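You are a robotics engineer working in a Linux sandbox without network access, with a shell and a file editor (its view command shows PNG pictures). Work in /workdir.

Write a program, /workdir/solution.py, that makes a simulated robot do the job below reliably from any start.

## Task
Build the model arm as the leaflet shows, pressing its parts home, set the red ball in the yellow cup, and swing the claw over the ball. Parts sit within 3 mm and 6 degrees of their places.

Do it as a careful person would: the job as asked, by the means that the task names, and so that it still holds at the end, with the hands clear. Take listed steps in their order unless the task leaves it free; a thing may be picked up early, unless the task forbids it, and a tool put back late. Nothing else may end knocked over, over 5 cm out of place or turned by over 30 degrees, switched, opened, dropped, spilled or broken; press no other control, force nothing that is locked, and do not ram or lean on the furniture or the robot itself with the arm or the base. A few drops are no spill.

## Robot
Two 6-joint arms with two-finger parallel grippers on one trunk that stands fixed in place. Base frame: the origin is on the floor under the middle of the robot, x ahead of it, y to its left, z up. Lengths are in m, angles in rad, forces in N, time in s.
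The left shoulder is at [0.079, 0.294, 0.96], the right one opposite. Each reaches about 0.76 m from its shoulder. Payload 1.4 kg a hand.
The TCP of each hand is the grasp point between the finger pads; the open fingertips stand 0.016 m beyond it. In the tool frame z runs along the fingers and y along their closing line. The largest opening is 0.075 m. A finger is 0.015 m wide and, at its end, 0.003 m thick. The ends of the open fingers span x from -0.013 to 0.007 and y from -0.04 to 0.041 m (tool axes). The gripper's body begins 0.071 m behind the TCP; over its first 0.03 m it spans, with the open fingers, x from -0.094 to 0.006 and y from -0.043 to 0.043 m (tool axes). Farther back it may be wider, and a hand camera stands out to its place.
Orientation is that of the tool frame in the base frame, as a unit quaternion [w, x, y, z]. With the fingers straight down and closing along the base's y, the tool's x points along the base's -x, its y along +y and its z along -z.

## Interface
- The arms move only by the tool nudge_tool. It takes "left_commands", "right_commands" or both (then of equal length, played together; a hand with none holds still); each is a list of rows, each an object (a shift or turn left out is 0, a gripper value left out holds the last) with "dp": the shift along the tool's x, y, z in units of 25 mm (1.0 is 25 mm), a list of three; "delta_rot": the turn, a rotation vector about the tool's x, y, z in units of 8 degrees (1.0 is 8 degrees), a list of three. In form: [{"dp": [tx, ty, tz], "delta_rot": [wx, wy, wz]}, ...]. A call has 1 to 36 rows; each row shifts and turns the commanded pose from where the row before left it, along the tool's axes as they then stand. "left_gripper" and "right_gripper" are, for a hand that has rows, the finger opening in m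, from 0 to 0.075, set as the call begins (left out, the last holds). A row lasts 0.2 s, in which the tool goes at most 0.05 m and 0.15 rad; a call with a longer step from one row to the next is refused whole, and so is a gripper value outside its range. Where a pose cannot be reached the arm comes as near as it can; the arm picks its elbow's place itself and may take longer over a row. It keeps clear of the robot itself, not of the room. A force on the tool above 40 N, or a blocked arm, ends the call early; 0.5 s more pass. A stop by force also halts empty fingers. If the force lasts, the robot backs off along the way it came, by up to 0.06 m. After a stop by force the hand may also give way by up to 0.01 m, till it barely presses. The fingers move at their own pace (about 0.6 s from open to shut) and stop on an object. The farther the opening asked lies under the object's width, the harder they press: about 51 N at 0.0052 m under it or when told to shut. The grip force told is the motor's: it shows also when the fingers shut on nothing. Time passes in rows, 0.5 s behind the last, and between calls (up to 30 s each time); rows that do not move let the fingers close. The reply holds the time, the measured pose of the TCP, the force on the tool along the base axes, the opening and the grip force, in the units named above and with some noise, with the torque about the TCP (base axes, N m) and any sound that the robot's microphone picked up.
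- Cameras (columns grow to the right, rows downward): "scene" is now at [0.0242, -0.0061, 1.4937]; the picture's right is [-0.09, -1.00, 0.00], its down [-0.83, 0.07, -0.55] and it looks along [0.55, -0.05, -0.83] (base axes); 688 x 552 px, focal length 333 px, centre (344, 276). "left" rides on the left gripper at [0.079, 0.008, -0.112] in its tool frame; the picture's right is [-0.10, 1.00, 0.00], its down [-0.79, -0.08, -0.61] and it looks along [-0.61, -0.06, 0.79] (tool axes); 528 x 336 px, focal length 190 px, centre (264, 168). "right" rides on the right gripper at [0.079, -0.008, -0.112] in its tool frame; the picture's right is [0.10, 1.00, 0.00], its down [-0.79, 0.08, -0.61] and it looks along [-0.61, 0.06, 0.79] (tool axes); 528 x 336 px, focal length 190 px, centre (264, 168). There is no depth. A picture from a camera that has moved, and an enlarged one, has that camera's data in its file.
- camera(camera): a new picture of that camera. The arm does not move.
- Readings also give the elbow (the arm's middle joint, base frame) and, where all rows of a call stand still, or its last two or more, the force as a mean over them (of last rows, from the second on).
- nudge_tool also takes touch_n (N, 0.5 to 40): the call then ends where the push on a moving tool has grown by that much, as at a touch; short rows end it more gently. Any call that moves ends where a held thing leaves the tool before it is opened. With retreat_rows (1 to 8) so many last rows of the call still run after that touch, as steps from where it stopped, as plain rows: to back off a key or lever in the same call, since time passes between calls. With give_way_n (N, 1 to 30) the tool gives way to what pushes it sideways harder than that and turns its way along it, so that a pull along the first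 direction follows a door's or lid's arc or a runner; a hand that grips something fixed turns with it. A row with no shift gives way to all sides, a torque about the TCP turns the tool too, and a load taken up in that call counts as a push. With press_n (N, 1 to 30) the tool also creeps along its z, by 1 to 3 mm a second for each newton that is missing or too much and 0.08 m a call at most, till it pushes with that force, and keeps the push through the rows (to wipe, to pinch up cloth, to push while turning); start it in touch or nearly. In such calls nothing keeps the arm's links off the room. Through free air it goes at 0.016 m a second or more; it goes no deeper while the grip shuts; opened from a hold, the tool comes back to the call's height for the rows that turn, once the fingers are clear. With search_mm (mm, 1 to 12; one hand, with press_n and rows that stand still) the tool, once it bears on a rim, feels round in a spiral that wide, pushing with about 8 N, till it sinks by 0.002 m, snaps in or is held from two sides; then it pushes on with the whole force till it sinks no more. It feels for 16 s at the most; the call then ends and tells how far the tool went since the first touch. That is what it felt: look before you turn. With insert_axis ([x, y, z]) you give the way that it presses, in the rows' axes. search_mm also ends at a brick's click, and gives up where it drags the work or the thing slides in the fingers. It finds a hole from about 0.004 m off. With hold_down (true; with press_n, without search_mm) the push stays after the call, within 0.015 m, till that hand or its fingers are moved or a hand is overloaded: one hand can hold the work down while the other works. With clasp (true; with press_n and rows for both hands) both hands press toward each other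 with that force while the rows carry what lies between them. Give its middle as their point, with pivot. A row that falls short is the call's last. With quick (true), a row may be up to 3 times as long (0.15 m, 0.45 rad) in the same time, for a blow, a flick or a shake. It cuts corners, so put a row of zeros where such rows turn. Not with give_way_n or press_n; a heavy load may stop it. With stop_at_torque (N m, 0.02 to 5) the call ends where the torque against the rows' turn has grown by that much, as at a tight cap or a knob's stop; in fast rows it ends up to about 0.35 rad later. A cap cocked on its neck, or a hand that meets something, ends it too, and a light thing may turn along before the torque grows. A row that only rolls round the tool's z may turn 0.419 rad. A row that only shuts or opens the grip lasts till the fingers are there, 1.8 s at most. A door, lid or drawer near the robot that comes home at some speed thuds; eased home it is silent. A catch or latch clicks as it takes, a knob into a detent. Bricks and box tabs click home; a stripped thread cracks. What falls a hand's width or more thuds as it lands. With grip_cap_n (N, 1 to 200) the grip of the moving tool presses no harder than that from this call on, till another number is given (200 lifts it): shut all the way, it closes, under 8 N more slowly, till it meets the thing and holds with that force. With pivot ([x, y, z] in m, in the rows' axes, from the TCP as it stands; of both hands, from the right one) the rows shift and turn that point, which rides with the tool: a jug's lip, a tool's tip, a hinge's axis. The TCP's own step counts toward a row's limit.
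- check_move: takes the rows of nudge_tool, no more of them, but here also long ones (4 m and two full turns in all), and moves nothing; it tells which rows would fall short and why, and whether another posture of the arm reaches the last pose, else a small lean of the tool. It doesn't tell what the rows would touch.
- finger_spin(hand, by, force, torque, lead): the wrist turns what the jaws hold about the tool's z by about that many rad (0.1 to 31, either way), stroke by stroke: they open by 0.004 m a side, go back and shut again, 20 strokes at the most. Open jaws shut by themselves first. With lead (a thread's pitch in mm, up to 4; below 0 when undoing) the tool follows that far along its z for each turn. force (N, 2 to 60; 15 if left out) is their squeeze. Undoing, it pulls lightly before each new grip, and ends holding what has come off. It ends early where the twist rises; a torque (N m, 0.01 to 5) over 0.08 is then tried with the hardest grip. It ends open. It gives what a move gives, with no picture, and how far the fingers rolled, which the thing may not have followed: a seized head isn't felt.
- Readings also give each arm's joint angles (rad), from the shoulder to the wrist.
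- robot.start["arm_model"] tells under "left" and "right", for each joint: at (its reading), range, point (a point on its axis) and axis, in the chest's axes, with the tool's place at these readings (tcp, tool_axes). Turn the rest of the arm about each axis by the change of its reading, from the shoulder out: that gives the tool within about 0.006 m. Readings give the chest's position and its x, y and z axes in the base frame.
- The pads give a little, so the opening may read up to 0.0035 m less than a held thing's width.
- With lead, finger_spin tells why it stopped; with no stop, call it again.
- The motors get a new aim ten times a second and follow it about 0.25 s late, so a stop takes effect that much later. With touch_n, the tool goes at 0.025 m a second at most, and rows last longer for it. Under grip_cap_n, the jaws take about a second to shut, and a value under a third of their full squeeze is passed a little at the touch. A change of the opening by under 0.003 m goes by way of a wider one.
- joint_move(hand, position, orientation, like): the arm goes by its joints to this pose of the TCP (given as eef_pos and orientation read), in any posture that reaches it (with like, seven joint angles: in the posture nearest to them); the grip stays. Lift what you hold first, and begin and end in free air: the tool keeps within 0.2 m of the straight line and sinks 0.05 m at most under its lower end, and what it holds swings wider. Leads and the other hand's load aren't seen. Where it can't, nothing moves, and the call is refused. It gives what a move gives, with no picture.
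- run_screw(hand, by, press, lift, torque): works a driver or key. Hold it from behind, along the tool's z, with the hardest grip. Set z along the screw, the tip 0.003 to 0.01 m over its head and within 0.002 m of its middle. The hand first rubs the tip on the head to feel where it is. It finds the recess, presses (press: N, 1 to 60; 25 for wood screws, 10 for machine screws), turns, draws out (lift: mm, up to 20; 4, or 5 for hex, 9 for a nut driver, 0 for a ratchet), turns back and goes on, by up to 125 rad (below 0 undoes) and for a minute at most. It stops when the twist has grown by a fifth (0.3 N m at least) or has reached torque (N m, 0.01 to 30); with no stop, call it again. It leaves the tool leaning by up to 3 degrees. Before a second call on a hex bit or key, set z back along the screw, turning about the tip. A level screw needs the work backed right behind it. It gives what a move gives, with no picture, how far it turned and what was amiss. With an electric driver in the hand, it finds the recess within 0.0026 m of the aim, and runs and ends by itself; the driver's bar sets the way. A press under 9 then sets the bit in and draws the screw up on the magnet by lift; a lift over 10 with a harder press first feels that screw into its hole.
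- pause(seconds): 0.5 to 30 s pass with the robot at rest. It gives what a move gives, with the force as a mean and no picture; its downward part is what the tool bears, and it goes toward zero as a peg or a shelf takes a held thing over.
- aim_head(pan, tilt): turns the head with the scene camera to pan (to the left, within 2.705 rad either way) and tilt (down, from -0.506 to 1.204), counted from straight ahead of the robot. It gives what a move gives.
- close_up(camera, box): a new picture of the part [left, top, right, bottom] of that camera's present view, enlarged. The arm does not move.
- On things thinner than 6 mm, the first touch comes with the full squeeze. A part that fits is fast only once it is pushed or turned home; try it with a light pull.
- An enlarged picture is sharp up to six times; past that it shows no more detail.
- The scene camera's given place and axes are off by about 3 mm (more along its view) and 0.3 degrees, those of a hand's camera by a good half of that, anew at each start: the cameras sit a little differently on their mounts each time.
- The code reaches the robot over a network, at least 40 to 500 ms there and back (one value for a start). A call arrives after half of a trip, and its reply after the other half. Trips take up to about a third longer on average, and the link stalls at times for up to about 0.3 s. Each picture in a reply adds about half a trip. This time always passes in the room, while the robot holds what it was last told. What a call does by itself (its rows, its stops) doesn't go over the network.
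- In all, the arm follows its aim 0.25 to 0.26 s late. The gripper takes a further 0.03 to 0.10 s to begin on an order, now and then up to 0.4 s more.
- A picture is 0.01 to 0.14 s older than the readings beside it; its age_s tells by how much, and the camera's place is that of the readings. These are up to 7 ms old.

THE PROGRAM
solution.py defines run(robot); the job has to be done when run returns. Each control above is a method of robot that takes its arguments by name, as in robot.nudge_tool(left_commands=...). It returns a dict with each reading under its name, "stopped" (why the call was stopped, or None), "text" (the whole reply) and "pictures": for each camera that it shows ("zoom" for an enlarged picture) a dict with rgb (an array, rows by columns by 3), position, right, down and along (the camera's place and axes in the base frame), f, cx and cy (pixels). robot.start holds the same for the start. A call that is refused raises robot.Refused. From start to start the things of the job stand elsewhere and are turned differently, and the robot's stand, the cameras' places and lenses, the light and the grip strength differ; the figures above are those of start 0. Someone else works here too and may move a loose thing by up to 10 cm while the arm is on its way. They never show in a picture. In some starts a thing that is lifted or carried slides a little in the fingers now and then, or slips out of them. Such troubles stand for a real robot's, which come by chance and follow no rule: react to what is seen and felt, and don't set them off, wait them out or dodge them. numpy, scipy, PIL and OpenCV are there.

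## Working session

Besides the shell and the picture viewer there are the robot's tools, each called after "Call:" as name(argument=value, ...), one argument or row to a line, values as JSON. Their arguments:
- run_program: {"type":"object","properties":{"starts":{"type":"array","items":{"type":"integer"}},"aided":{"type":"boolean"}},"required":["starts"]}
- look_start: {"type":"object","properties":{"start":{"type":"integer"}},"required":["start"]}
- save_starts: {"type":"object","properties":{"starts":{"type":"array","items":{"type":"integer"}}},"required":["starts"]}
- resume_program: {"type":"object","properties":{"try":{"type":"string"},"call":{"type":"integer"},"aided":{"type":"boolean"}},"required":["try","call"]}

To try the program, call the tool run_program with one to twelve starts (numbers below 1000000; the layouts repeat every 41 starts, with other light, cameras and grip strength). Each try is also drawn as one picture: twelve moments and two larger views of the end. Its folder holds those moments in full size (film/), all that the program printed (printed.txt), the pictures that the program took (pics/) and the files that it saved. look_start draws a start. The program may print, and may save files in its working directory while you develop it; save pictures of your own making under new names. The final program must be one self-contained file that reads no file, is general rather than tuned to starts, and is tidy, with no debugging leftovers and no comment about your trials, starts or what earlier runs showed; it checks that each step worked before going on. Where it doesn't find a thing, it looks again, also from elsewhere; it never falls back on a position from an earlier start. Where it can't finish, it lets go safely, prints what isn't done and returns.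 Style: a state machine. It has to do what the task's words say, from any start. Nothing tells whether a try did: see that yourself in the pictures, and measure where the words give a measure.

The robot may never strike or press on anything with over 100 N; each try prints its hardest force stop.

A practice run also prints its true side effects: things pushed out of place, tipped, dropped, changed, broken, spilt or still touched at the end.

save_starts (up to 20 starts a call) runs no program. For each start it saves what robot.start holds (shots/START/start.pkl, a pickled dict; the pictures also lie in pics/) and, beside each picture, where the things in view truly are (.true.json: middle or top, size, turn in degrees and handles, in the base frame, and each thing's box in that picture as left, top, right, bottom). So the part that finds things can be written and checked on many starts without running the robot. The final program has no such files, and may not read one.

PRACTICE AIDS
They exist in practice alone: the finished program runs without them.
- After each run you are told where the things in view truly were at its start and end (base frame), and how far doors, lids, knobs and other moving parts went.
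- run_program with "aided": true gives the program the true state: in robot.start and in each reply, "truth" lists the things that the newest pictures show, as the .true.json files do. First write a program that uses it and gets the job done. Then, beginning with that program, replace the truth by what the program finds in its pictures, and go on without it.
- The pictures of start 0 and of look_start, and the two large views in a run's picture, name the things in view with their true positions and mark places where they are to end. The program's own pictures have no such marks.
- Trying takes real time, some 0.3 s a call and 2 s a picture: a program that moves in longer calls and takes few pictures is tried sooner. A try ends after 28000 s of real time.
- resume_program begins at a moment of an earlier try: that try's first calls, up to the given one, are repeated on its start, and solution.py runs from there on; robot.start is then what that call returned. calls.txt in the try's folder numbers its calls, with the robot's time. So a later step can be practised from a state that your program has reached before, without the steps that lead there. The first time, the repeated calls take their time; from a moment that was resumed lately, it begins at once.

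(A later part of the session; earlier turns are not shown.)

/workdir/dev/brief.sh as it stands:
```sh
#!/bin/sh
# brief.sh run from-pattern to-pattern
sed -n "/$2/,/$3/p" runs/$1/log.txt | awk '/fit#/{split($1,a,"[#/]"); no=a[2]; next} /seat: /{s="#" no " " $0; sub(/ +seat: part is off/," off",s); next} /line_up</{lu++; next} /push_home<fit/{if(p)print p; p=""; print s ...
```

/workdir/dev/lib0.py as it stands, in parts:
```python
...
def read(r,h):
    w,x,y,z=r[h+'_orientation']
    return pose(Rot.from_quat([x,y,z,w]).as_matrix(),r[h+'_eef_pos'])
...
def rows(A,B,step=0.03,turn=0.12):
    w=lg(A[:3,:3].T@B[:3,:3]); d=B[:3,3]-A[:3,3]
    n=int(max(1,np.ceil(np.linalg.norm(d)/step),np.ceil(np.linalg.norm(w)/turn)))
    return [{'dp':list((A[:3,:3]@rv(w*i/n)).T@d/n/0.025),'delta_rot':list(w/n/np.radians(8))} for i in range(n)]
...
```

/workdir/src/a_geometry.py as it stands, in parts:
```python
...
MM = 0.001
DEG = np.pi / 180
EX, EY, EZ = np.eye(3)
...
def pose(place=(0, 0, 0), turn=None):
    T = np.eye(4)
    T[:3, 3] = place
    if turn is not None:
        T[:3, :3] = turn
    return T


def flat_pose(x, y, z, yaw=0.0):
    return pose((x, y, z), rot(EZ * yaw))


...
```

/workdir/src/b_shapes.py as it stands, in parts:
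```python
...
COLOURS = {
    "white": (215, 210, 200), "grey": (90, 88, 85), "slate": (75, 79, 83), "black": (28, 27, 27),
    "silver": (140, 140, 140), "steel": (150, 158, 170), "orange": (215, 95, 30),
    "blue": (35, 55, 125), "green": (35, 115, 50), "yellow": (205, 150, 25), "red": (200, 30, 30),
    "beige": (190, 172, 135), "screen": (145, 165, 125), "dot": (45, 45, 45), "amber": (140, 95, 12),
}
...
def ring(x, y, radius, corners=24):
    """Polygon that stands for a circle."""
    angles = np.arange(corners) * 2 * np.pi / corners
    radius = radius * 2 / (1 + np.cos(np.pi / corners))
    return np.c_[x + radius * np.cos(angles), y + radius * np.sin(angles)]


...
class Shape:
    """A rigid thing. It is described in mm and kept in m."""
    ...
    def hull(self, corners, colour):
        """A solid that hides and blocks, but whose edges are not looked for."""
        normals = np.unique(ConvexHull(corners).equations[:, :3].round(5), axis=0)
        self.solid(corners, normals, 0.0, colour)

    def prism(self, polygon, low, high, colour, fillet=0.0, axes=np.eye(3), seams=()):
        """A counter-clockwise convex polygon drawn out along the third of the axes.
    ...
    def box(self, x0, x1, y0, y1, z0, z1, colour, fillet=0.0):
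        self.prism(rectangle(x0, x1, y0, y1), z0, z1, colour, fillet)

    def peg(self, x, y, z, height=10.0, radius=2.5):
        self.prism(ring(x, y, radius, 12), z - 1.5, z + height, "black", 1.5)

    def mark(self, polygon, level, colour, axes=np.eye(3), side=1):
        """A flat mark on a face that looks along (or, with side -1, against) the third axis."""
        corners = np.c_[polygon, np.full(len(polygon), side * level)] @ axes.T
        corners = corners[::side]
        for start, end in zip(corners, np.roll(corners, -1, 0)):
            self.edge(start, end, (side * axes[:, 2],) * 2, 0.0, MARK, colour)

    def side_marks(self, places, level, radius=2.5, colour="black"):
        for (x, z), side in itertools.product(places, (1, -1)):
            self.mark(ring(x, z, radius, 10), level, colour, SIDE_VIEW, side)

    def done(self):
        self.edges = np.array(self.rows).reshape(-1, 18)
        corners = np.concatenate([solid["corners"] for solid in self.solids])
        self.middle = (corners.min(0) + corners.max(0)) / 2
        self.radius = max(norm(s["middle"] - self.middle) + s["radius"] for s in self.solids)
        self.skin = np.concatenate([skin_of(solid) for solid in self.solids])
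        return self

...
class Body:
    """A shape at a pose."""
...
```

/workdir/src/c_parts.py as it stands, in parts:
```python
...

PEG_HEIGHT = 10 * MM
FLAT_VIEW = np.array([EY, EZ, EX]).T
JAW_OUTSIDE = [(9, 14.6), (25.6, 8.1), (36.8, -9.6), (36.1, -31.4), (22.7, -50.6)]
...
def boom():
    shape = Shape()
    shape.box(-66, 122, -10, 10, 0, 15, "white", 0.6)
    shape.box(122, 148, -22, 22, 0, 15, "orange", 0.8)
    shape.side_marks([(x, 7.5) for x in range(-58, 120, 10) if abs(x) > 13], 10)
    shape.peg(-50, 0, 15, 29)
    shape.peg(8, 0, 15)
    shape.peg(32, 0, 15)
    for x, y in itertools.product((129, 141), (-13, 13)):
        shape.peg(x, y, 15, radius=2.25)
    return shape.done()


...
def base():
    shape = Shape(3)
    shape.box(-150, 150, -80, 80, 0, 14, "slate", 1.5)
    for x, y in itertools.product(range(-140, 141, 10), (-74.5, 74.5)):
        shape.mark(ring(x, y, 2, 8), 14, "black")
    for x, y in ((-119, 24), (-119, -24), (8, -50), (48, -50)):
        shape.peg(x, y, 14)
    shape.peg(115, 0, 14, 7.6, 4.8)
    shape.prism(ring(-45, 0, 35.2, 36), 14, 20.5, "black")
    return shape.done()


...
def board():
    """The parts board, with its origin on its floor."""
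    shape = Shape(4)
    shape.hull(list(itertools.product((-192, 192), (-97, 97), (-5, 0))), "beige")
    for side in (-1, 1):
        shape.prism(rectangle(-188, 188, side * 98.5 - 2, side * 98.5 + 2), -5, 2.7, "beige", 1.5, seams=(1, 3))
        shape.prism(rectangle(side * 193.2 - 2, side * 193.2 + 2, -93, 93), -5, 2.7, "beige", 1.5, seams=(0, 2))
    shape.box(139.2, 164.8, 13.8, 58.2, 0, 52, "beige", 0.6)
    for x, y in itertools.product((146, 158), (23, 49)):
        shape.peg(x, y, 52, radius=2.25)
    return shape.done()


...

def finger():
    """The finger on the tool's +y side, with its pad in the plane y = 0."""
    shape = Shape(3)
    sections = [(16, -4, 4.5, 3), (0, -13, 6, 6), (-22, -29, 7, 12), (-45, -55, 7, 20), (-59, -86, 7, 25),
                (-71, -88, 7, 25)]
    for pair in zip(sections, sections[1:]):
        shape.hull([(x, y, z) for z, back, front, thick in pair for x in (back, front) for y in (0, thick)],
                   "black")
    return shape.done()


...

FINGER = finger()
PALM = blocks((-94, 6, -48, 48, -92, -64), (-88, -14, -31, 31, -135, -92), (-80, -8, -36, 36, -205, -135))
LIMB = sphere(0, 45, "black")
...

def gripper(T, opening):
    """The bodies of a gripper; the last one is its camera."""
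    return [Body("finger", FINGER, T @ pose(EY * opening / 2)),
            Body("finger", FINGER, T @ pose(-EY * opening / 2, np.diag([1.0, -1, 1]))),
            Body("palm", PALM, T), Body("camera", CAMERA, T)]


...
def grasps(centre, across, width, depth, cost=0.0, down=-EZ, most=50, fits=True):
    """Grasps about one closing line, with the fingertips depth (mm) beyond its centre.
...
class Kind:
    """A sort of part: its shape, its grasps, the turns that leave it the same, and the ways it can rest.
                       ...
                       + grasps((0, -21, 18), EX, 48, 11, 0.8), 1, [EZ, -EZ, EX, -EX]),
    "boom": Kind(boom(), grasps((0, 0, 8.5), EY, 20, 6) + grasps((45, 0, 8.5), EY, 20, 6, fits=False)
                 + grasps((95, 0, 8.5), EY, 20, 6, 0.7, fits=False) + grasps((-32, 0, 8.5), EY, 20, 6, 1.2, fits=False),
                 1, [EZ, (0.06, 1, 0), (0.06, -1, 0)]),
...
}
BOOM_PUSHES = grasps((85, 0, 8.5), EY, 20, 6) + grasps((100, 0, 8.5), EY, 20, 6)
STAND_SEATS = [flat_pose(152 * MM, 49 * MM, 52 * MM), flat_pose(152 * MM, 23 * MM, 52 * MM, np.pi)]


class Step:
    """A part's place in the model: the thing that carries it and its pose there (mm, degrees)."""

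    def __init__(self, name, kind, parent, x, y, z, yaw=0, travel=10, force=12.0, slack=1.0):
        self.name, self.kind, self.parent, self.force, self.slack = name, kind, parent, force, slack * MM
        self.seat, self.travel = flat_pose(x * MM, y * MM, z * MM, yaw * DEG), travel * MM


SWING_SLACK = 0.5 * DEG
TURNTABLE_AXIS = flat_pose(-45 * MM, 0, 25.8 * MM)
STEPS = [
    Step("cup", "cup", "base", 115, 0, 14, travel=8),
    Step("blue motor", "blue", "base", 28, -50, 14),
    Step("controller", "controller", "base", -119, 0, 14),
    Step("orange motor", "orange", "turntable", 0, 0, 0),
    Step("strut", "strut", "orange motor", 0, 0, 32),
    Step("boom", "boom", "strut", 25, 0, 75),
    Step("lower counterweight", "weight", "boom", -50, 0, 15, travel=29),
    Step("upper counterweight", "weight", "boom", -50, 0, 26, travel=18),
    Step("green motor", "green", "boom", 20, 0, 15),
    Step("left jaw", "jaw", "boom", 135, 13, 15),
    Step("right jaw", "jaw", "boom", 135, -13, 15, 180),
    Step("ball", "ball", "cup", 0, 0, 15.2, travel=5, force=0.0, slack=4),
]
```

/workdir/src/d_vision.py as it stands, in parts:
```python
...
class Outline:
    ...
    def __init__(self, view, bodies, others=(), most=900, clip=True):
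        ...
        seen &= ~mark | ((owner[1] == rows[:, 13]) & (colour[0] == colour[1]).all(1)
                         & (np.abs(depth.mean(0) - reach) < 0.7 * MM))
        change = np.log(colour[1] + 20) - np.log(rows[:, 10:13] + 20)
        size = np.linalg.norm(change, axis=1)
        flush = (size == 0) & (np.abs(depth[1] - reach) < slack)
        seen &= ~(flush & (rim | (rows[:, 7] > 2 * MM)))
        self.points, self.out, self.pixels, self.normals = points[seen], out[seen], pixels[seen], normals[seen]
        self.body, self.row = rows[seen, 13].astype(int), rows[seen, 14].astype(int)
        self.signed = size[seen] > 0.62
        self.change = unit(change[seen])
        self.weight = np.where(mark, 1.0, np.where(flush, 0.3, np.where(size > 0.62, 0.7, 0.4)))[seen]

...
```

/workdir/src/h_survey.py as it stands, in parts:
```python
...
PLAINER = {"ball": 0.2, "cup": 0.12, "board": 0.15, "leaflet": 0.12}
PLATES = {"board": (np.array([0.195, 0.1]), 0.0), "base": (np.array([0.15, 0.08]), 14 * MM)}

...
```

```bash
cd /workdir && sed -n '/MOUNT orange/,/INSPECT/p' runs/016_start3/log.txt | cut -c1-190 | head -90
```

```text
== 274 call 157 MOUNT orange R(397,-254,26)t30/g75 c0.2 route 0.2
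   281 r travel<hover<fit_part n21 at [ 401.  -260.9  839.4] miss [-6.6 4.0 -1.3 | 1.0 0.3 0.9] w59.1 F [-1.4, -0.5, 0.9] 
     fit#38/101 find_load orange [0.0 -0.1 -0.0 | 1.2 -0.4 0.3] m0.89 n285
     fit#38/102 find_self 5 [-3.0 4.0 -0.8 | 0.2 0.3 0.1] m0.86 n874
     fit#38/103 find_model turntable [-0.0 0.0 0.0 | 0.0 0.0 0.2] m0.89 n271
     fit#38/104 find_seat turntable [-0.1 -0.1 0.2 | 0.1 0.0 -0.0] m0.89 n271
    seat: part is off [10.3 -9.4 54.2 | 0.1 -1.0 -1.0] swing 55.5 grip [-0.6 0.0 0.9 | -1.5 0.3 -0.5]
   284 r go<align<fit_part n6 at [ 397.3 -257.6  802.7] miss [-0.2 0.8 -0.4 | 0.4 -0.0 -0.0] w59.1 F [-0.5, -1.4, 1.1] 
     fit#39/105 find_load orange [0.1 0.4 -0.3 | -0.1 0.5 0.6] m0.81 n288
     fit#39/106 find_self 5 [-0.5 2.3 -0.2 | 0.1 -0.0 0.1] m0.79 n623
     fit#39/107 find_model turntable [-0.0 -0.0 0.0 | 0.0 0.0 0.4] m0.92 n183
     fit#39/108 find_seat turntable [-0.1 -0.2 0.3 | 0.2 0.0 -0.1] m0.95 n181
    seat: part is off [4.5 -3.2 16.0 | -0.6 -0.6 0.2] swing 55.8 grip [-0.5 -0.4 1.2 | -1.2 -0.1 -1.2]
   286 r line_up<align<fit_part n2 at [ 394.9 -257.6  802.4] miss [2.7 0.1 0.6 | 0.2 -0.5 0.1] w59.1 F [-2.3, -1.0, -1.6] 
   287 r line_up<align<fit_part n2 at [ 397.3 -257.2  803. ] miss [0.3 -0.2 -0.0 | -0.0 -0.0 -0.3] w59.1 F [-1.1, 1.4, -1.7] 
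     fit#40/109 find_load orange [0.0 -0.0 -0.0 | -0.1 0.2 0.1] m0.82 n288
     fit#40/110 find_self 5 [-0.0 -0.1 0.0 | -0.1 -0.0 -0.0] m0.79 n582
     fit#40/111 find_model turntable [-0.0 -0.0 0.0 | 0.0 -0.0 0.0] m0.94 n192
     fit#40/112 find_seat turntable [-0.2 -0.3 0.4 | 0.1 0.1 -0.1] m0.96 n191
    seat: part is off [4.5 -0.4 16.5 | 0.2 -0.4 0.4] swing 55.9 grip [-0.5 -0.4 1.2 | -1.0 -0.2 -1.3]
   289 r line_up<align<fit_part n2 at [ 398.2 -257.4  803.1] miss [-0.6 -0.2 -0.0 | 0.1 0.2 0.2] w59.1 F [-0.4, -0.5, -1.8] 
   290 r line_up<align<fit_part n2 at [ 397.9 -258.3  803.1] miss [-0.4 0.7 -0.0 | 0.1 0.1 -0.1] w59.1 F [0.5, 1.6, -1.9] 
   292 r line_up<align<fit_part n2 at [ 397.4 -257.5  803.1] miss [0.2 -0.0 -0.1 | -0.1 -0.0 -0.2] w59.1 F [-0.6, -0.9, -2.3] 
     fit#41/113 find_load orange [0.0 -0.2 0.0 | 0.1 0.0 0.0] m0.80 n288
     fit#41/114 find_self 5 [0.1 0.1 -0.1 | -0.0 -0.0 -0.0] m0.78 n597
     fit#41/115 find_model turntable [0.0 -0.0 0.0 | 0.0 -0.0 0.0] m0.93 n188
     fit#41/116 find_seat turntable [-0.2 -0.3 0.4 | 0.1 0.0 -0.1] m0.96 n186
    seat: part is off [3.3 -0.5 16.5 | 0.3 -0.1 0.3] swing 55.9 grip [-0.6 -0.3 1.1 | -1.0 -0.2 -1.3]
   294 r line_up<align<fit_part n2 at [ 399.3 -256.8  804. ] miss [-1.6 -0.7 -0.7 | -0.3 0.4 -0.2] w59.1 F [-0.2, -0.3, -1.6] 
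   295 r line_up<align<fit_part n2 at [ 395.1 -257.5  803.1] miss [2.7 0.1 0.4 | -0.0 -0.6 -0.0] w59.1 F [-1.8, 0.0, -2.2] 
   296 r line_up<align<fit_part n2 at [ 398.5 -257.4  803.6] miss [-0.7 -0.0 -0.1 | -0.0 0.2 -0.0] w59.1 F [0.8, -0.1, -1.5] 
   298 r line_up<align<fit_part n2 at [ 397.2 -257.6  803.4] miss [0.5 0.0 0.1 | 0.4 -0.2 0.3] w59.1 F [-0.2, 0.0, -2.6] 
     fit#42/117 find_load orange [-0.1 -0.2 0.1 | 0.0 -0.3 -0.4] m0.81 n285
     fit#42/118 find_self 5 [0.2 -0.3 0.3 | 0.0 -0.0 -0.1] m0.78 n606
     fit#42/119 find_model turntable [0.0 -0.0 0.0 | 0.0 0.0 -0.1] m0.92 n181
     fit#42/120 find_seat turntable [-0.1 -0.3 0.4 | 0.2 0.1 -0.1] m0.94 n184
    seat: part is off [3.7 -2.4 16.6 | -0.3 -0.3 -0.7] swing 55.8 grip [-0.6 -0.1 1.1 | -1.2 0.0 -0.8]
   300 r line_up<align<fit_part n2 at [ 397.4 -256.8  803.7] miss [0.5 -0.5 -0.1 | -0.0 -0.0 0.1] w59.1 F [-1.5, -0.5, -1.7] 
   301 r line_up<align<fit_part n2 at [ 399.1 -256.7  804.1] miss [-1.1 -0.6 -0.3 | -0.2 0.2 -0.2] w59.1 F [1.7, 0.9, -2.3] 
   302 r line_up<align<fit_part n2 at [ 399.4 -258.1  804.1] miss [-1.5 0.9 -0.3 | -0.0 0.4 0.4] w59.1 F [0.0, 0.2, -2.0] 
   304 r line_up<align<fit_part n2 at [ 397.  -257.5  803.4] miss [0.9 0.2 0.4 | 0.0 -0.3 -0.1] w59.1 F [-0.5, -0.5, -1.9] 
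   305 r push_home<fit_part<mount n2 at [ 393.5 -258.5  796.1] miss [-1.2 1.0 -2.3 | 0.0 0.4 0.2] w59.1 F [-4.0, 0.2, 3.5] 
   306 r press<_pr<push_home n2 at [ 395.3 -256.1  796. ] miss [-1.1 -1.2 -4.9 | -0.5 -0.3 0.1] w59.1 F [-0.7, -3.2, 11.8] 
      press 0 N part-point [0.9 1.4 9.3]
   307 r press<_pr<push_home n2 at [ 395.9 -255.9  796. ] miss [-1.7 -1.3 -5.1 | -0.5 -0.3 0.1] w59.1 F [0.6, -2.8, 14.5] 
      press 2 N part-point [1.5 1.6 9.3]
   308 r press<_pr<push_home n2 at [ 396.1 -255.9  796. ] miss [-1.9 -1.4 -5.0 | -0.5 -0.2 0.1] w59.1 F [-0.5, -1.2, 16.8] 
      press 4 N part-point [1.8 1.6 9.3]
     fit#43/121 find_load orange [-0.0 -0.1 0.0 | -0.2 0.0 -0.3] m0.78 n285
     fit#43/122 find_self 5 [-0.9 0.5 -0.6 | 0.0 0.1 0.1] m0.78 n581
     fit#43/123 find_model turntable [0.0 -0.0 0.0 | 0.0 0.0 -0.6] m0.92 n152
     fit#43/124 find_seat turntable [-0.2 -0.4 0.5 | 0.2 0.0 -0.1] m0.95 n152
    seat: part is off [2.7 0.1 9.6 | 0.3 0.1 0.1] swing 55.2 grip [-0.6 -0.0 1.0 | -1.0 0.1 -0.6]
   311 r go<fit_part<mount n3 at [ 401.5 -256.1  806.9] miss [-4.5 -1.1 -4.1 | 0.1 1.1 0.1] w59.1 F [0.2, 1.3, -3.7] 
     fit#44/125 find_load orange [0.1 0.2 -0.1 | 0.2 0.3 0.6] m0.83 n288
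     fit#44/126 find_self 5 [0.7 -0.5 0.5 | -0.0 -0.1 -0.1] m0.79 n651
     fit#44/127 find_model turntable [0.0 -0.0 0.0 | 0.0 -0.0 -0.1] m0.91 n227
     fit#44/128 find_seat turntable [-0.2 -0.3 0.4 | 0.2 -0.0 -0.1] m0.93 n227
    seat: part is off [7.2 0.3 20.0 | 0.5 -0.5 0.9] swing 55.1 grip [-0.6 -0.2 1.1 | -1.0 -0.2 -1.1]
   313 r line_up<align<fit_part n2 at [ 394.6 -257.2  797.7] miss [2.9 -0.3 4.6 | 0.1 -0.8 -0.2] w59.1 F [-3.1, -0.7, 0.5] 
   314 r line_up<align<fit_part n2 at [ 398.6 -257.6  802.4] miss [-1.2 0.2 -0.0 | 0.2 0.4 -0.0] w59.1 F [1.5, 0.1, -2.7] 
   316 r line_up<align<fit_part n2 at [ 398.4 -257.1  802.7] miss [-1.0 -0.3 -0.4 | -0.2 0.0 0.2] w59.1 F [0.7, 0.9, -2.0] 
   317 r line_up<align<fit_part n2 at [ 396.9 -257.9  802.2] miss [0.5 0.5 0.2 | -0.1 -0.2 0.2] w59.1 F [-1.3, 0.3, -1.7] 
     fit#45/129 find_load orange [-0.0 -0.2 0.2 | -0.1 -0.1 -0.1] m0.80 n287
     fit#45/130 find_self 5 [-0.3 0.7 -0.0 | 0.1 0.0 0.0] m0.79 n597
     fit#45/131 find_model turntable [0.0 -0.0 0.0 | 0.0 0.0 0.1] m0.93 n177
     fit#45/132 find_seat turntable [-0.1 -0.3 0.4 | 0.2 0.1 -0.0] m0.95 n177
    seat: part is off [2.9 -2.3 15.9 | -0.1 0.7 -0.5] swing 55.2 grip [-0.7 -0.0 1.0 | -1.0 -0.1 -1.0]
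   319 r line_up<align<fit_part n2 at [ 396.8 -257.2  802.3] miss [0.9 0.1 0.4 | -0.1 -0.2 0.2] w59.1 F [-1.0, -0.2, -0.9] 
   320 r line_up<align<fit_part n2 at [ 397.2 -256.8  802.5] miss [0.4 -0.3 -0.0 | -0.1 0.0 -0.4] w59.1 F [-0.1, -0.1, -1.1] 
     fit#46/133 find_load orange [0.2 0.1 -0.1 | 0.1 0.2 0.4] m0.80 n288
     fit#46/134 find_self 5 [-0.5 0.8 -0.1 | 0.1 0.1 0.1] m0.76 n564
     fit#46/135 find_model turntable [0.0 -0.0 0.0 | 0.0 0.0 0.1] m0.93 n186
     fit#46/136 find_seat turntable [-0.1 -0.2 0.3 | 0.2 0.1 -0.1] m0.93 n185
    seat: part is off [3.5 -0.9 16.1 | 0.2 0.7 0.6] swing 55.3 grip [-0.8 -0.2 1.1 | -0.9 -0.3 -1.4]
   322 r line_up<align<fit_part n2 at [ 397.3 -257.7  802.3] miss [0.4 0.5 0.4 | 0.4 -0.0 0.0] w59.1 F [-0.3, -1.6, -1.8] 
   324 r line_up<align<fit_part n2 at [ 397.6 -259.2  802.8] miss [0.1 2.1 -0.2 | -0.0 -0.1 0.4] w59.1 F [-1.6, 0.8, -1.6] 
   325 r line_up<align<fit_part n2 at [ 398.8 -256.1  803.1] miss [-1.1 -1.0 -0.2 | -0.2 0.1 -0.0] w59.1 F [-0.2, -1.2, -0.9] 
   326 r line_up<align<fit_part n2 at [ 396.6 -257.   802.7] miss [1.1 -0.1 0.0 | -0.0 -0.1 0.0] w59.1 F [-1.8, 1.8, -2.2] 
     fit#47/137 find_load orange [-0.1 -0.3 0.2 | 0.1 -0.4 -0.4] m0.81 n287
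     fit#47/138 find_self 5 [0.2 -0.0 0.0 | -0.1 -0.0 -0.0] m0.79 n594
     fit#47/139 find_model turntable [0.0 -0.0 0.0 | 0.0 0.0 0.1] m0.95 n184
     fit#47/140 find_seat turntable [-0.1 -0.3 0.4 | 0.2 0.1 -0.1] m0.95 n184
    seat: part is off [1.8 -0.5 16.2 | 0.2 0.8 -0.3] swing 55.4 grip [-0.9 0.2 0.9 | -1.2 -0.1 -1.0]
   328 r line_up<align<fit_part n2 at [ 396.5 -257.2  802.5] miss [1.3 0.4 0.4 | 0.0 -0.5 0.4] w59.1 F [-0.6, -1.1, -0.8] 
   330 r line_up<align<fit_part n2 at [ 398.3 -257.4  802.9] miss [-0.5 0.6 -0.2 | 0.2 0.2 -0.0] w59.1 F [-1.2, -0.6, -0.7] 
   331 r line_up<align<fit_part n2 at [ 398.2 -255.9  803.4] miss [-0.3 -1.0 -0.4 | -0.3 0.1 -0.1] w59.1 F [0.5, 0.4, -1.9] 
   332 r line_up<align<fit_part n2 at [ 397.2 -258.4  802.9] miss [0.8 1.5 0.4 | 0.0 -0.1 0.2] w59.1 F [-0.1, 0.6, -1.7] 
     fit#48/141 find_load orange [0.1 0.1 -0.1 | -0.2 0.3 0.2] m0.79 n288
     fit#48/142 find_self 5 [-0.1 0.4 0.0 | 0.0 0.0 0.0] m0.79 n589
```

```bash
cd /workdir && W=230 dev/brief.sh 016_start3 '^==' 'ZZZ' | sed -n '/upper counterweight is in place/,$p' | grep -v '^#' | awk 'NR<=34 || /^(==|!!|>>)/' | cut -c1-220 | head -90; cat runs/016_start3/printed.txt | tail -32
```

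```text
>> The upper counterweight is in place, seen 1.1 mm from its seat.
== 1546 call 1090 PICK green R(277,-284,-0)t10/g45 c0.2 route 0.3
== 1572 call 1102 MOUNT green R(433,-282,148)t10/g45 c0.1 route 0.1
 0 [-0.8 0.1 10.8] 2 [-0.7 -0.3 10.8] 4 [-0.5 -0.2 10.6]
    after#221 off [0.7 1.9 10.9 | 0.4 0.2 0.0] swing 48.8 grip [-1.9 1.3 -0.0 | 0.4 0.1 0.5]
 0 [ 0.8 0.2 11.3] 2 [ 1.1 0.2 10.7] 4 [ 1.1 0.1 10.6]
    after#227 off [2.2 1.7 11.0 | 0.1 -0.4 0.1] swing 49.0 grip [-1.9 1.3 -0.1 | 0.4 0.3 0.4]
 0 [ 2.7 0.3 11.2] 2 [ 2.6 0.5 11.2] 4 [ 2.6 0.2 11. ]
    after#233 off [5.4 1.3 11.1 | 0.2 -0.6 0.0] swing 49.0 grip [-2.0 1.3 0.0 | 0.4 0.2 0.4]
 0 [ 0.4 0.3 11.1] 2 [ 0.5 -0. 10.4] 4 [ 0.6 0.1 10.5]
    after#239 off [-0.0 2.4 11.0 | 0.4 -0.7 0.2] swing 49.1 grip [-1.9 1.3 -0.1 | 0.3 0.2 0.3]
== 1721 call 1221 INSPECT  
>> The green motor is in place, seen 1.5 mm from its seat.
== 1721 call 1222 PICK jaw R(442,-68,57)t20/g42 c0.1 route 1.7
== 1747 call 1234 MOUNT jaw R(532,-341,147)t23/g42 c0.8 route 0.8
 0 [-0.6 -0. 2. ] 0 [-0.3 0.2 1.6] 2 [0. 0.2 0.3] 4 [ 0.1 -0.1 -0.4] 6 [ 0.1 -0.4 -0.5] 8 [-0.1 -0. -0.5] 10 [-0. -0.6 -0.9] 12 [-0. -0.4 -1.2]
    after#252 off [1.0 0.7 -0.0 | -0.4 -0.5 0.4] swing 50.5 grip [-0.9 -4.6 0.9 | 3.4 0.0 0.5]
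 0 [0.4 0.7 6.3] 0 [1.1 0.9 0.8] 0 [1.5 1.2 0.5] 2 [1.3 1.1 0.4] 4 [1.2 0.6 0.3] 6 [ 0.9 0.2 -0.1] 8 [ 0.7 -0.1 -0.3] 10 [ 0.2 0.2 -0.2] 12 [-1.1 -1.7 -0.8]
    after#256 off [-0.0 -2.7 2.2 | -1.4 -0.4 -0.7] swing 51.5 grip [-1.0 -4.1 0.6 | 3.6 0.5 1.0]
 0 [-0.2 0.2 10.5] 2 [ 1. 2. 10.1] 4 [-1.2 0.4 1.8] 4 [-1. 1. 0.7] 6 [0.3 1.5 0.1] 8 [-0.6 1.1 0. ] 10 [-0.3 1. -0.6] 12 [-0.8 0.5 -0.5]
    after#262 off [0.6 -0.6 1.1 | -0.3 -0.6 -1.0] swing 51.5 grip [-1.0 -4.8 1.0 | 3.5 0.0 1.0]
 0 [ 1. -0.6 11.4] 0 [ 1.7 -0.3 8.2] 0 [ 1.4 -0.3 7.6] 2 [1.7 0.1 6.1] 2 [ 1.7 -0.3 5.1] 4 [2.1 0.1 1. ] 4 [ 2. -0.1 1.2] 6 [1.7 0.1 1.1] 8 [ 1.2 -0.8 0.3] 10 [ 0.6 -0.7 0.4] 12 [ 0.4 -1.1 -0.2]
    after#268 off [-0.2 -2.3 2.2 | -0.5 -0.3 -0.5] swing 51.5 grip [-1.1 -4.2 0.6 | 3.6 -0.0 0.4]
 0 [ 2.2 -1. 11.3] 0 [ 1.8 0.5 10.6] 2 [0.6 0.1 4.2] 2 [1.2 0.7 2.1] 2 [1.2 0.2 1.1] 4 [ 1.4 -0. 0.2] 6 [1.3 0.4 0.5] 8 [ 0.8 -0.8 -0. ] 10 [ 0.7 -0.7 0. ] 12 [ 0.2 -0.3 -0.5]
    after#274 off [0.4 -0.4 1.4 | -0.4 -0.7 -0.1] swing 51.5 grip [-1.2 -4.1 0.4 | 3.8 0.1 0.8]
 0 [ 1.1 -0.1 14.9] 0 [ 0.8 -0.2 13. ] 0 [ 1.4 -0.3 11.4] 0 [ 1.6 0.1 11.4] 2 [ 1.8 0.1 10.8] 4 [ 2. 0.9 10.9]
    after#279 off [1.4 -2.4 11.6 | 0.1 -0.9 -0.2] swing 51.5 grip [-1.0 -4.3 0.7 | 3.8 0.0 0.6]
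!! Trouble: the left jaw does not go home
>> Trouble: the left jaw does not go home.
== 1944 call 1396 RECOVER  
== 1946 call 1397 SURVEY  
== 1950 call 1408 MOUNT jaw R(533,-340,147)t24/g42 c0.5 route 0.5
 0 [-0.4 -0.7 10.7] 2 [1.6 3.5 4.2] 2 [1.1 1.8 0.7] 2 [0.5 1.4 0.4] 4 [-0.1 -0.1 -0.1] 6 [-0.4 -1.4 0. ] 8 [-0.1 -0.4 -0.5] 10 [-0.1 -0.4 -0.6] 12 [-0.9 -0.6 -1.1]
    after#285 off [0.7 -0.1 0.6 | -0.7 -0.0 0.4] swing 51.4 grip [-1.0 -4.5 0.8 | 3.7 0.1 0.4]
== 2010 call 1444 INSPECT  
>> The left jaw is in place, seen 1.1 mm from its seat.
== 2010 call 1445 PICK jaw L(428,-36,18)t5/g24L c1.8 route 8.9
== 2037 call 1458 HAND_OVER jaw L(355,0,130)t56/g18 c0.0 R(355,0,130)t39/g42 c0.0 route 5.6
== 2077 call 1477 MOUNT jaw R(519,-359,148)t19/g42 c0.8 route 0.8
!! Trouble: the right jaw does not go home
>> Trouble: the right jaw does not go home.
== 2289 call 1645 RECOVER  
== 2291 call 1646 SURVEY  
== 2297 call 1657 MOUNT jaw R(524,-353,147)t21/g42 c0.5 route 0.5
!! Trouble: the right jaw does not go home
>> Trouble: the right jaw does not go home.
== 2529 call 1833 RECOVER  
== 2531 call 1834 SURVEY  
== 2537 call 1845 MOUNT jaw R(524,-353,147)t19/g42 c0.6 route 0.6
== 2783 call 2029 INSPECT  
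>> The right jaw is in place, seen 1.3 mm from its seat.
== 2783 call 2030 PICK ball R(405,-513,-0)t0/g70 c0.0 route 0.0
== 2806 call 2043 MOUNT ball R(404,-413,30)t1/g70 c0.0 route 0.0
== 2832 call 2062 INSPECT  
>> The ball is in place, seen 0.5 mm from its seat.
== 2832 call 2063 SWING  R(419,-266,133)t10/g38 c0.0 route 0.2
== 2870 call 2083 VERIFY  
== 2870 call 2083 SURVEY  
>> The model is built, the ball is in its cup, and the claw is 0.1 deg off it.
The cup is in place, seen 0.7 mm from its seat.
The blue motor is in place, seen 0.3 mm from its seat.
The controller is in place, seen 0.7 mm from its seat.
The orange motor is in place, seen 1.1 mm from its seat.
The strut is in place, seen 0.9 mm from its seat.
The boom is in place, seen 1.9 mm from its seat.
The lower counterweight is in place, seen 1.5 mm from its seat.
Trouble: the upper counterweight does not go home.
Trouble: the upper counterweight does not go home.
Trouble: the upper counterweight does not go home.
The upper counterweight is in place, seen 1.1 mm from its seat.
The green motor is in place, seen 1.5 mm from its seat.
Trouble: the left jaw does not go home.
The left jaw is in place, seen 1.1 mm from its seat.
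Trouble: the right jaw does not go home.
Trouble: the right jaw does not go home.
The right jaw is in place, seen 1.3 mm from its seat.
The ball is in place, seen 0.5 mm from its seat.
The model is built, the ball is in its cup, and the claw is 0.1 deg off it.
```

View /workdir/runs/016_start3/film.png

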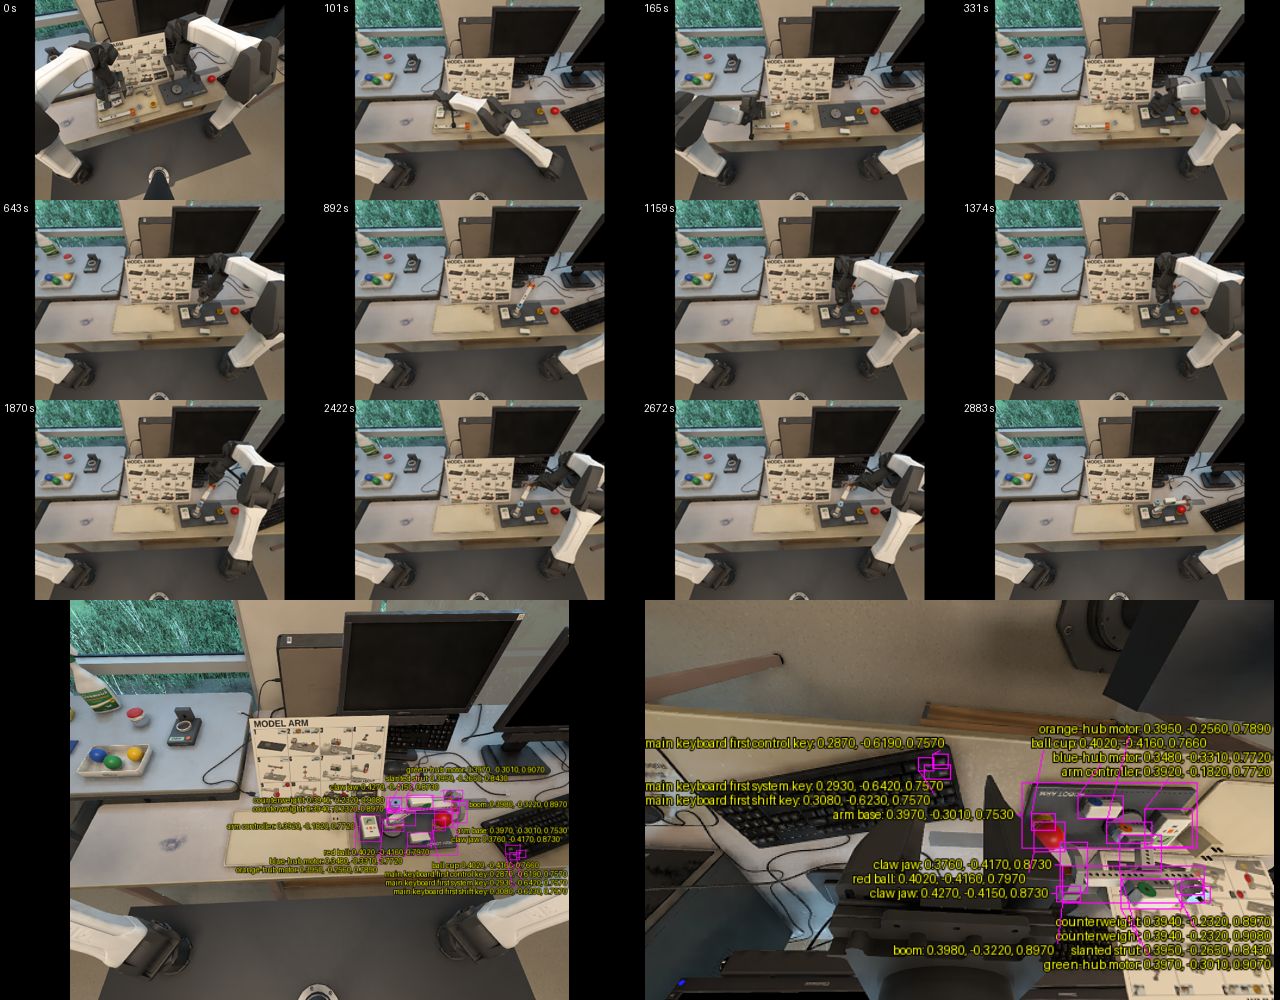

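```bash
cd /workdir && python3 - <<'P'
import re
def sub(path, old, new, count=1):
    s=open(path).read(); assert s.count(old)>=1,(path,old); 
    if count==1: assert s.count(old)==1,(path,old,s.count(old))
    open(path,'w').write(s.replace(old,new))
c='src/c_parts.py'
sub(c,'''    shape.box(-66, 122, -10, 10, 0, 15, "white", 0.6)
    shape.box(122, 148, -22, 22, 0, 15, "orange", 0.8)
    shape.side_marks([(x, 7.5) for x in range(-58, 120, 10) if abs(x) > 13], 10)
    shape.peg(-50, 0, 15, 29)
    shape.peg(8, 0, 15)
    shape.peg(32, 0, 15)
    for x, y in itertools.product((129, 141), (-13, 13)):
        shape.peg(x, y, 15, radius=2.25)
''','''    shape.box(-66, 122, -10, 10, 0, 16, "white", 0.6)
    shape.box(122, 148, -22, 22, 0, 16, "orange", 0.8)
    shape.side_marks([(x, 8) for x in range(-58, 120, 10) if abs(x) > 13], 10)
    shape.peg(-50, 0, 16, 28)
    shape.peg(8.3, 0, 16)
    shape.peg(32.3, 0, 16)
    for x, y in itertools.product((129.3, 141.3), (-13, 13)):
        shape.peg(x, y, 16, radius=2.25)
''')
sub(c,'''    shape.box(-150, 150, -80, 80, 0, 14, "slate", 1.5)
    for x, y in itertools.product(range(-140, 141, 10), (-74.5, 74.5)):
        shape.mark(ring(x, y, 2, 8), 14, "black")
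    for x, y in ((-119, 24), (-119, -24), (8, -50), (48, -50)):
        shape.peg(x, y, 14)
    shape.peg(115, 0, 14, 7.6, 4.8)
    shape.prism(ring(-45, 0, 35.2, 36), 14, 20.5, "black")
''','''    shape.hull(list(itertools.product((-140, 140), (-70, 70), (0, 2))), "black")
    shape.box(-150, 150, -80, 80, 2, 16, "slate", 1.5)
    for x, y in itertools.product(range(-140, 141, 10), (-74.5, 74.5)):
        shape.mark(ring(x, y, 2, 8), 16, "black")
    for x, y in ((-119, 24), (-119, -24), (8, -50), (48, -50)):
        shape.peg(x, y, 16)
    shape.peg(115.3, 0, 16, 7.6, 4.8)
    shape.prism(ring(-45, 0, 35.2, 36), 16, 22.5, "black")
''')
sub(c,'''    shape.box(139.2, 164.8, 13.8, 58.2, 0, 52, "beige", 0.6)
    for x, y in itertools.product((146, 158), (23, 49)):
        shape.peg(x, y, 52, radius=2.25)
''','''    shape.box(139.2, 164.8, 13.8, 58.2, 0, 53, "beige", 0.6)
    for x, y in itertools.product((146, 158), (23, 49)):
        shape.peg(x, y, 53, radius=2.25)
''')
sub(c,'''def finger():
    """The finger on the tool's +y side, with its pad in the plane y = 0."""
    shape = Shape(3)
    sections = [(16, -4, 4.5, 3), (0, -13, 6, 6), (-22, -29, 7, 12), (-45, -55, 7, 20), (-59, -86, 7, 25),
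                (-71, -88, 7, 25)]
    for pair in zip(sections, sections[1:]):
        shape.hull([(x, y, z) for z, back, front, thick in pair for x in (back, front) for y in (0, thick)],
                   "black")
    return shape.done()
''','''def finger(*pieces):
    """The finger on the tool's +y side, with its pad in the plane y = 0, as hulls of cross sections."""
    shape = Shape(3)
    for sections in pieces:
        shape.hull([(x, y, z) for z, back, front, thick in sections for x in (back, front) for y in (0, thick)],
                   "black")
    return shape.done()
''')
sub(c,'''FINGER = finger()
''','''FINGER_SECTIONS = [(16, -4, 4.5, 3), (0, -13, 6, 6), (-22, -29, 7, 12), (-45, -55, 7, 20), (-59, -86, 7, 25),
                   (-71, -88, 7, 25)]
FINGER = finger(*zip(FINGER_SECTIONS, FINGER_SECTIONS[1:]))
FINGER_HULL = finger(FINGER_SECTIONS[:2] + FINGER_SECTIONS[-2:])
''')
sub(c,'''def gripper(T, opening):
    """The bodies of a gripper; the last one is its camera."""
    return [Body("finger", FINGER, T @ pose(EY * opening / 2)),
            Body("finger", FINGER, T @ pose(-EY * opening / 2, np.diag([1.0, -1, 1]))),
''','''def gripper(T, opening, fingers=FINGER_HULL):
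    """The bodies of a gripper; the last one is its camera."""
    return [Body("finger", fingers, T @ pose(EY * opening / 2)),
            Body("finger", fingers, T @ pose(-EY * opening / 2, np.diag([1.0, -1, 1]))),
''')
sub(c,'''    "boom": Kind(boom(), grasps((0, 0, 8.5), EY, 20, 6) + grasps((45, 0, 8.5), EY, 20, 6, fits=False)
                 + grasps((95, 0, 8.5), EY, 20, 6, 0.7, fits=False) + grasps((-32, 0, 8.5), EY, 20, 6, 1.2, fits=False),''',
'''    "boom": Kind(boom(), grasps((0, 0, 9), EY, 20, 6) + grasps((45, 0, 9), EY, 20, 6, fits=False)
                 + grasps((95, 0, 9), EY, 20, 6, 0.7, fits=False) + grasps((-32, 0, 9), EY, 20, 6, 1.2, fits=False),''')
sub(c,'''BOOM_PUSHES = grasps((85, 0, 8.5), EY, 20, 6) + grasps((100, 0, 8.5), EY, 20, 6)
STAND_SEATS = [flat_pose(152 * MM, 49 * MM, 52 * MM), flat_pose(152 * MM, 23 * MM, 52 * MM, np.pi)]''',
'''BOOM_PUSHES = grasps((85, 0, 9), EY, 20, 6) + grasps((100, 0, 9), EY, 20, 6)
STAND_SEATS = [flat_pose(152 * MM, 49 * MM, 53 * MM), flat_pose(152 * MM, 23 * MM, 53 * MM, np.pi)]''')
s=open(c).read(); i=s.index('class Step:')
s=s[:i]+'''class Step:
    """A part's place in the model: the thing that carries it and its pose there (mm, degrees).

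    It goes down its pegs by travel, pressed with force at most. Some parts snap home, the others just sit.
    """

    def __init__(self, name, kind, parent, x, y, z, yaw=0, travel=10, force=14.0, snaps=True):
        self.name, self.kind, self.parent, self.force, self.snaps = name, kind, parent, force, snaps
        self.seat, self.travel = flat_pose(x * MM, y * MM, z * MM, yaw * DEG), travel * MM


TURNTABLE_AXIS = flat_pose(-45 * MM, 0, 27.8 * MM)
STEPS = [
    Step("cup", "cup", "base", 115.3, 0, 16, travel=8),
    Step("blue motor", "blue", "base", 28, -50, 16),
    Step("controller", "controller", "base", -119, 0, 16),
    Step("orange motor", "orange", "turntable", 0, 0, 0),
    Step("strut", "strut", "orange motor", 0, 0, 32),
    Step("boom", "boom", "strut", 25, 0, 75),
    Step("lower counterweight", "weight", "boom", -50, 0, 16.3, travel=27.7, force=4.0, snaps=False),
    Step("upper counterweight", "weight", "boom", -50, 0, 27.4, travel=16.6, force=4.0, snaps=False),
    Step("green motor", "green", "boom", 20.3, 0, 16),
    Step("left jaw", "jaw", "boom", 135.3, 13, 16, force=6.0, snaps=False),
    Step("right jaw", "jaw", "boom", 135.3, -13, 16, 180, force=6.0, snaps=False),
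    Step("ball", "ball", "cup", 0, 0, 15.2, travel=5, force=0.0, snaps=False),
]
'''
s=s.replace('PEG_HEIGHT = 10 * MM\n','')
open(c,'w').write(s)
sub('src/h_survey.py','14 * MM)}','16 * MM)}')
d='src/d_vision.py'
sub(d,'''        self.signed = size[seen] > 0.62
''','''        shiny = (rows[:, 10:13] == COLOURS["steel"]).all(1) | (colour[1] == COLOURS["steel"]).all(1)
        self.signed = ((size > 0.62) & ~shiny)[seen]
''')
P
grep -n "PEG_HEIGHT\|SWING_SLACK\|\.slack" src/*.py; cat dev/vis.py dev/t_plan.py dev/t_survey.py dev/truthworld.py dev/show.py
```

```text
src/j_skills.py:259:            if norm(gap(seat, self.held.T)[:3]) < step.slack:
src/j_skills.py:302:            if abs(end - now) < SWING_SLACK:
src/l_job.py:66:            return State.SWING if abs(world.swing()) > SWING_SLACK else State.VERIFY
import sys,json,pickle,glob,os,time
for f in sorted(glob.glob('/workdir/src/[a-y]_*.py')): exec(compile(open(f).read(),f,'exec'))
sys.path.insert(0,'/workdir/dev')
from mont import mont
np.set_printoptions(precision=2,suppress=True,linewidth=200)
def load(fn):
    p=json.load(open(fn+'.json')); p['rgb']=cv2.imread(fn+'.png')[:,:,::-1].copy(); return View(p)
def draw(v,bodies,others=(),s=2,crop=None,im=None):
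    o=Outline(v,bodies,others,most=4000)
    im=cv2.resize(v.rgb[:,:,::-1],None,fx=s,fy=s,interpolation=cv2.INTER_CUBIC if s>=1 else cv2.INTER_AREA)
    for p,sg in zip(o.pixels,o.signed): cv2.circle(im,tuple(np.round(((p+.5)*s-.5)*16).astype(int)),14,(0,255,0) if sg else (255,0,255),-1,cv2.LINE_AA,4)
    if crop and len(o):
        a=np.maximum((o.pixels.min(0)-crop)*s,0).astype(int); b=((o.pixels.max(0)+crop)*s).astype(int); im=im[a[1]:b[1],a[0]:b[0]]
    return im
def sil(v,bodies,im,s=1):
    W,H=v.size; g=np.stack(np.meshgrid(np.arange(W),np.arange(H)),-1).reshape(-1,2).astype(float)
    o=v.cast(bodies,g)[2].reshape(H,W)
    for i in range(len(bodies)):
        for c in cv2.findContours((o==i).astype(np.uint8),cv2.RETR_LIST,1)[0]: cv2.polylines(im,[((c+.5)*s).astype(np.int32)],True,(0,255,255),1)
    return im
def mosaic(run):
    vs=[load(f[:-4]) for f in sorted(glob.glob(run+'/pics/*zoom.png'))[:8]]
    c=np.max([v.centre for v in vs],0); off=[np.rint(c-v.centre).astype(int) for v in vs]
    size=np.max(off,0)+vs[0].size; im=np.zeros((size[1],size[0],3),np.uint8)
    for v,o in zip(vs,off): im[o[1]:o[1]+v.size[1],o[0]:o[0]+v.size[0]]=v.rgb
    v=vs[0]; v.rgb=im; v.centre=c; v.size=size; return v
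def truth(run):
    seen={}
    for tr in pickle.load(open(run+'/truth.pkl','rb')):
        for t in tr:
            if 'key' not in t['name']: seen[(t['name'],tuple(t['centre']))]=t
    return list(seen.values())
def rd(r,h):
    from scipy.spatial.transform import Rotation
    w,x,y,z=r[h+'_orientation']; return pose(r[h+'_eef_pos'],Rotation.from_quat([x,y,z,w]).as_matrix())
RUNS=[1,2,3,4,5,6,8,9,10,14,15,16]
def tiles(run): return [load(f[:-4]) for f in sorted(glob.glob(run+'/pics/*zoom.png'))[:8]]
def world(s):
    w=World(); w.floor,l,m,c=pickle.load(open('/workdir/dev/world%d.pkl'%s,'rb')); w.loose=[Body(n,KINDS[n].shape,T) for n,T in l]; w.model={n:Body(n,KINDS[n].shape,T) for n,T in m.items()}
    for k in c: sh=Shape(); sh.hull(k/MM,'black'); w.clutter.append(Body('clutter',sh.done(),np.eye(4)))
    return w
exec(open('dev/vis.py').read())
class R: pass
def desc(h):
    T=h.T; return '%s(%.0f,%.0f,%.0f)t%.0f/g%.0f%s c%.1f'%(h.arm.hand[0].upper(),*(h.part[:2,3]*1000),(h.part[2,3]-w.floor)*1000,np.degrees(np.arccos(-T[2,2])),h.gape*1000,'L' if h.lean else '',h.cost)
LIM=float(os.environ.get('LIM',7))
for s in map(int,sys.argv[1:]):
    r=R(); r.start=pickle.load(open('shots/%d/start.pkl'%s,'rb')); w=world(s); arms=[Arm(r,h) for h in('left','right')]
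    print('== start',s); T0=time.time()
    while w.to_do():
        st=w.to_do()[0]; t0=time.time(); out=st.name[:8]; c=0; part=None
        for it in range(10):
            if not [b for b in w.loose+w.carried if b.name==st.kind]: out+=' missing'; c=99; break
            part,route=next_route(w,arms,{}); c=max(c,route.cost)
            if route.state is None: out+=' NONE'; break
            h=route.holds[-1]; out+=' %s%s %s'%(route.state.name[:4],'' if part.name==st.kind else ':'+part.name,' '.join(map(desc,route.holds)))
            for a in arms: a.load=None
            if route.state==State.MOUNT: break
            if route.state==State.STAGE: part.T=h.part; w.loose.append(part); w.carried=[]
            else: h.arm.grip=inverse(h.grasp.T); h.arm.grasp=h.grasp; h.arm.load=part; w.carried=[part]; w.loose=[b for b in w.loose if b is not part]
        if c>LIM: print('%.1f'%c,out,'%.0fs'%(time.time()-t0),flush=True)
        for a in arms: a.load=None
        w.carried=[]; w.loose=[b for b in w.loose if b is not part]; w.model[st.name]=Body(st.kind,KINDS[st.kind].shape,w.seat(st))
    print('total %.0fs'%(time.time()-T0))
exec(open('dev/vis.py').read()); exec(open('dev/truthworld.py').read())
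_s=Finder.search; LOG=[]
def s2(self,n,r,*a):
    x=_s(self,n,r,*a); LOG.append('%s%s %.2f'%(n[:4],'+' if len(r)>1 else '',x[0])); return x
Finder.search=s2
for s in map(int,sys.argv[1:]):
    LOG.clear(); r='runs/009_start%d'%s; t0=time.time(); w=World(); F=Finder(tiles(r),w,(.24,.76,-.66,.44)); tb=truth_bodies(truth(r)); m=F.survey(); t1=time.time()
    bad=[]
    for t in tb:
        c=[b for b in w.bodies() if b.name==t.name and norm((b.middle-t.middle)[:2])<.022]
        if not c: bad.append(t.name)
        elif t.name not in('jaw','cup','weight','ball','turntable') and abs(gap(t.T,c[0].T)[5])>.1: bad.append(t.name+' yaw')
    print(s,'%.0fs'%(t1-t0),'missing',m,'BAD',bad,'tt %.1f'%np.degrees(gap(w.model['base'].T,w.model['turntable'].T)[5]),len(w.clutter),[l for l in LOG if float(l.split()[1])<.6],end=' ')
    pickle.dump((w.floor,[(b.name,b.T) for b in w.loose],{n:b.T for n,b in w.model.items()},[(b.shape.solids[0]['corners']) for b in w.clutter]),open('dev/world%d.pkl'%s,'wb'))
    im=draw(F.view,w.loose+list(w.model.values()),s=1)
    for b in w.clutter: c=b.shape.solids[0]['corners']; cv2.polylines(im,[F.view.project(c[:len(c)//2]).astype(np.int32)],True,(0,255,255),3)
    cv2.imwrite('/tmp/s%d.png'%s,im); t0=time.time(); F.survey(); print('again %.0fs'%(time.time()-t0))
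TN={'arm base':'base','arm controller':'controller','arm leaflet':'leaflet','arm parts board':'board','ball cup':'cup','blue-hub motor':'blue','boom':'boom','claw jaw':'jaw','counterweight':'weight','green-hub motor':'green','orange-hub motor':'orange','red ball':'ball','slanted strut':'strut','turntable':'turntable'}
def bbox_mid(shape):
    k=shape.skin; return ((k[:,:3]-k[:,3:]).min(0)+(k[:,:3]+k[:,3:]).max(0))/2
def truth_bodies(things):
    out=[];seen=set()
    for t in things:
        n=TN.get(t['name'])
        if not n or (n,tuple(t['centre'])) in seen or n=='turntable': continue
        seen.add((n,tuple(t['centre']))); sh=KINDS[n].shape; R=rot(EZ*t['yaw']*DEG); c=np.array(t['centre'])
        if n=='jaw' and t['tilt']>30: R=R@rot(EY*t['tilt']*DEG)
        T=pose(c-R@bbox_mid(sh),R)
        if n=='ball': T=pose(c-EZ*.026)
        if n=='leaflet': T=pose((c[0]-.193/2,c[1],.74),R)
        if n not in('jaw','leaflet'): T[2,3]=.74 if T[2,3]<.7425 else .745
        out.append(Body(n,sh,T))
        if n=='base': out.append(Body('turntable',KINDS['turntable'].shape,T@TURNTABLE_AXIS@flat_pose(0,0,0,55*DEG)))
    return out
exec(open('dev/vis.py').read())
SH={k:v.shape for k,v in KINDS.items()}
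def rec(run):
    r=pickle.load(open('runs/%s/rec.pkl'%run,'rb')); return r
def view_of(run,R,no,T=None):
    p=[p for p in R[1] if p[0]==no][0]; im=cv2.imread('runs/%s/v%03d.jpg'%(run,no))[:,:,::-1].copy()
    v=View(dict(rgb=im,position=(0,0,0),right=EX,down=EY,along=EZ,f=p[5],cx=p[6][0]+.5,cy=p[6][1]+.5)); v.T=T; v.pic=p; return v
def bodies_of(l): return [Body(n,SH[n],T) for n,T in l if n in SH]
def blinds_of(v): return gripper(v.T@inverse(v.pic[4]),v.pic[7])[:3]
def show(run,R,no,k=None,s=2,edges=True):
    rs=[r for r in R[0] if r[0]==no] if k is None else [R[0][k]]
    r=rs[-1]; v=view_of(run,R,r[0],r[1]); b=bodies_of(r[2]+r[3])
    im=draw(v,b,blinds_of(v),s=s) if edges else cv2.resize(v.rgb[:,:,::-1],None,fx=s,fy=s,interpolation=cv2.INTER_CUBIC)
    cv2.putText(im,str(r[0]),(5,25),0,.8,(0,255,255),2); return im
if __name__=='__main__':
    run=sys.argv[1]; R=rec(run); s=float(os.environ.get('S',1.5)); ims=[]
    for a in sys.argv[2:]:
        e=not a.endswith('r'); a=a.rstrip('r'); ims.append(show(run,R,None,int(a[1:]),s,e) if a[0]=='/' else show(run,R,int(a),None,s,e))
    n=int(os.environ.get('C',2))
    while len(ims)%n: ims.append(ims[0]*0)
    cv2.imwrite('/tmp/m.png',np.vstack([np.hstack(ims[i:i+n]) for i in range(0,len(ims),n)]))
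```

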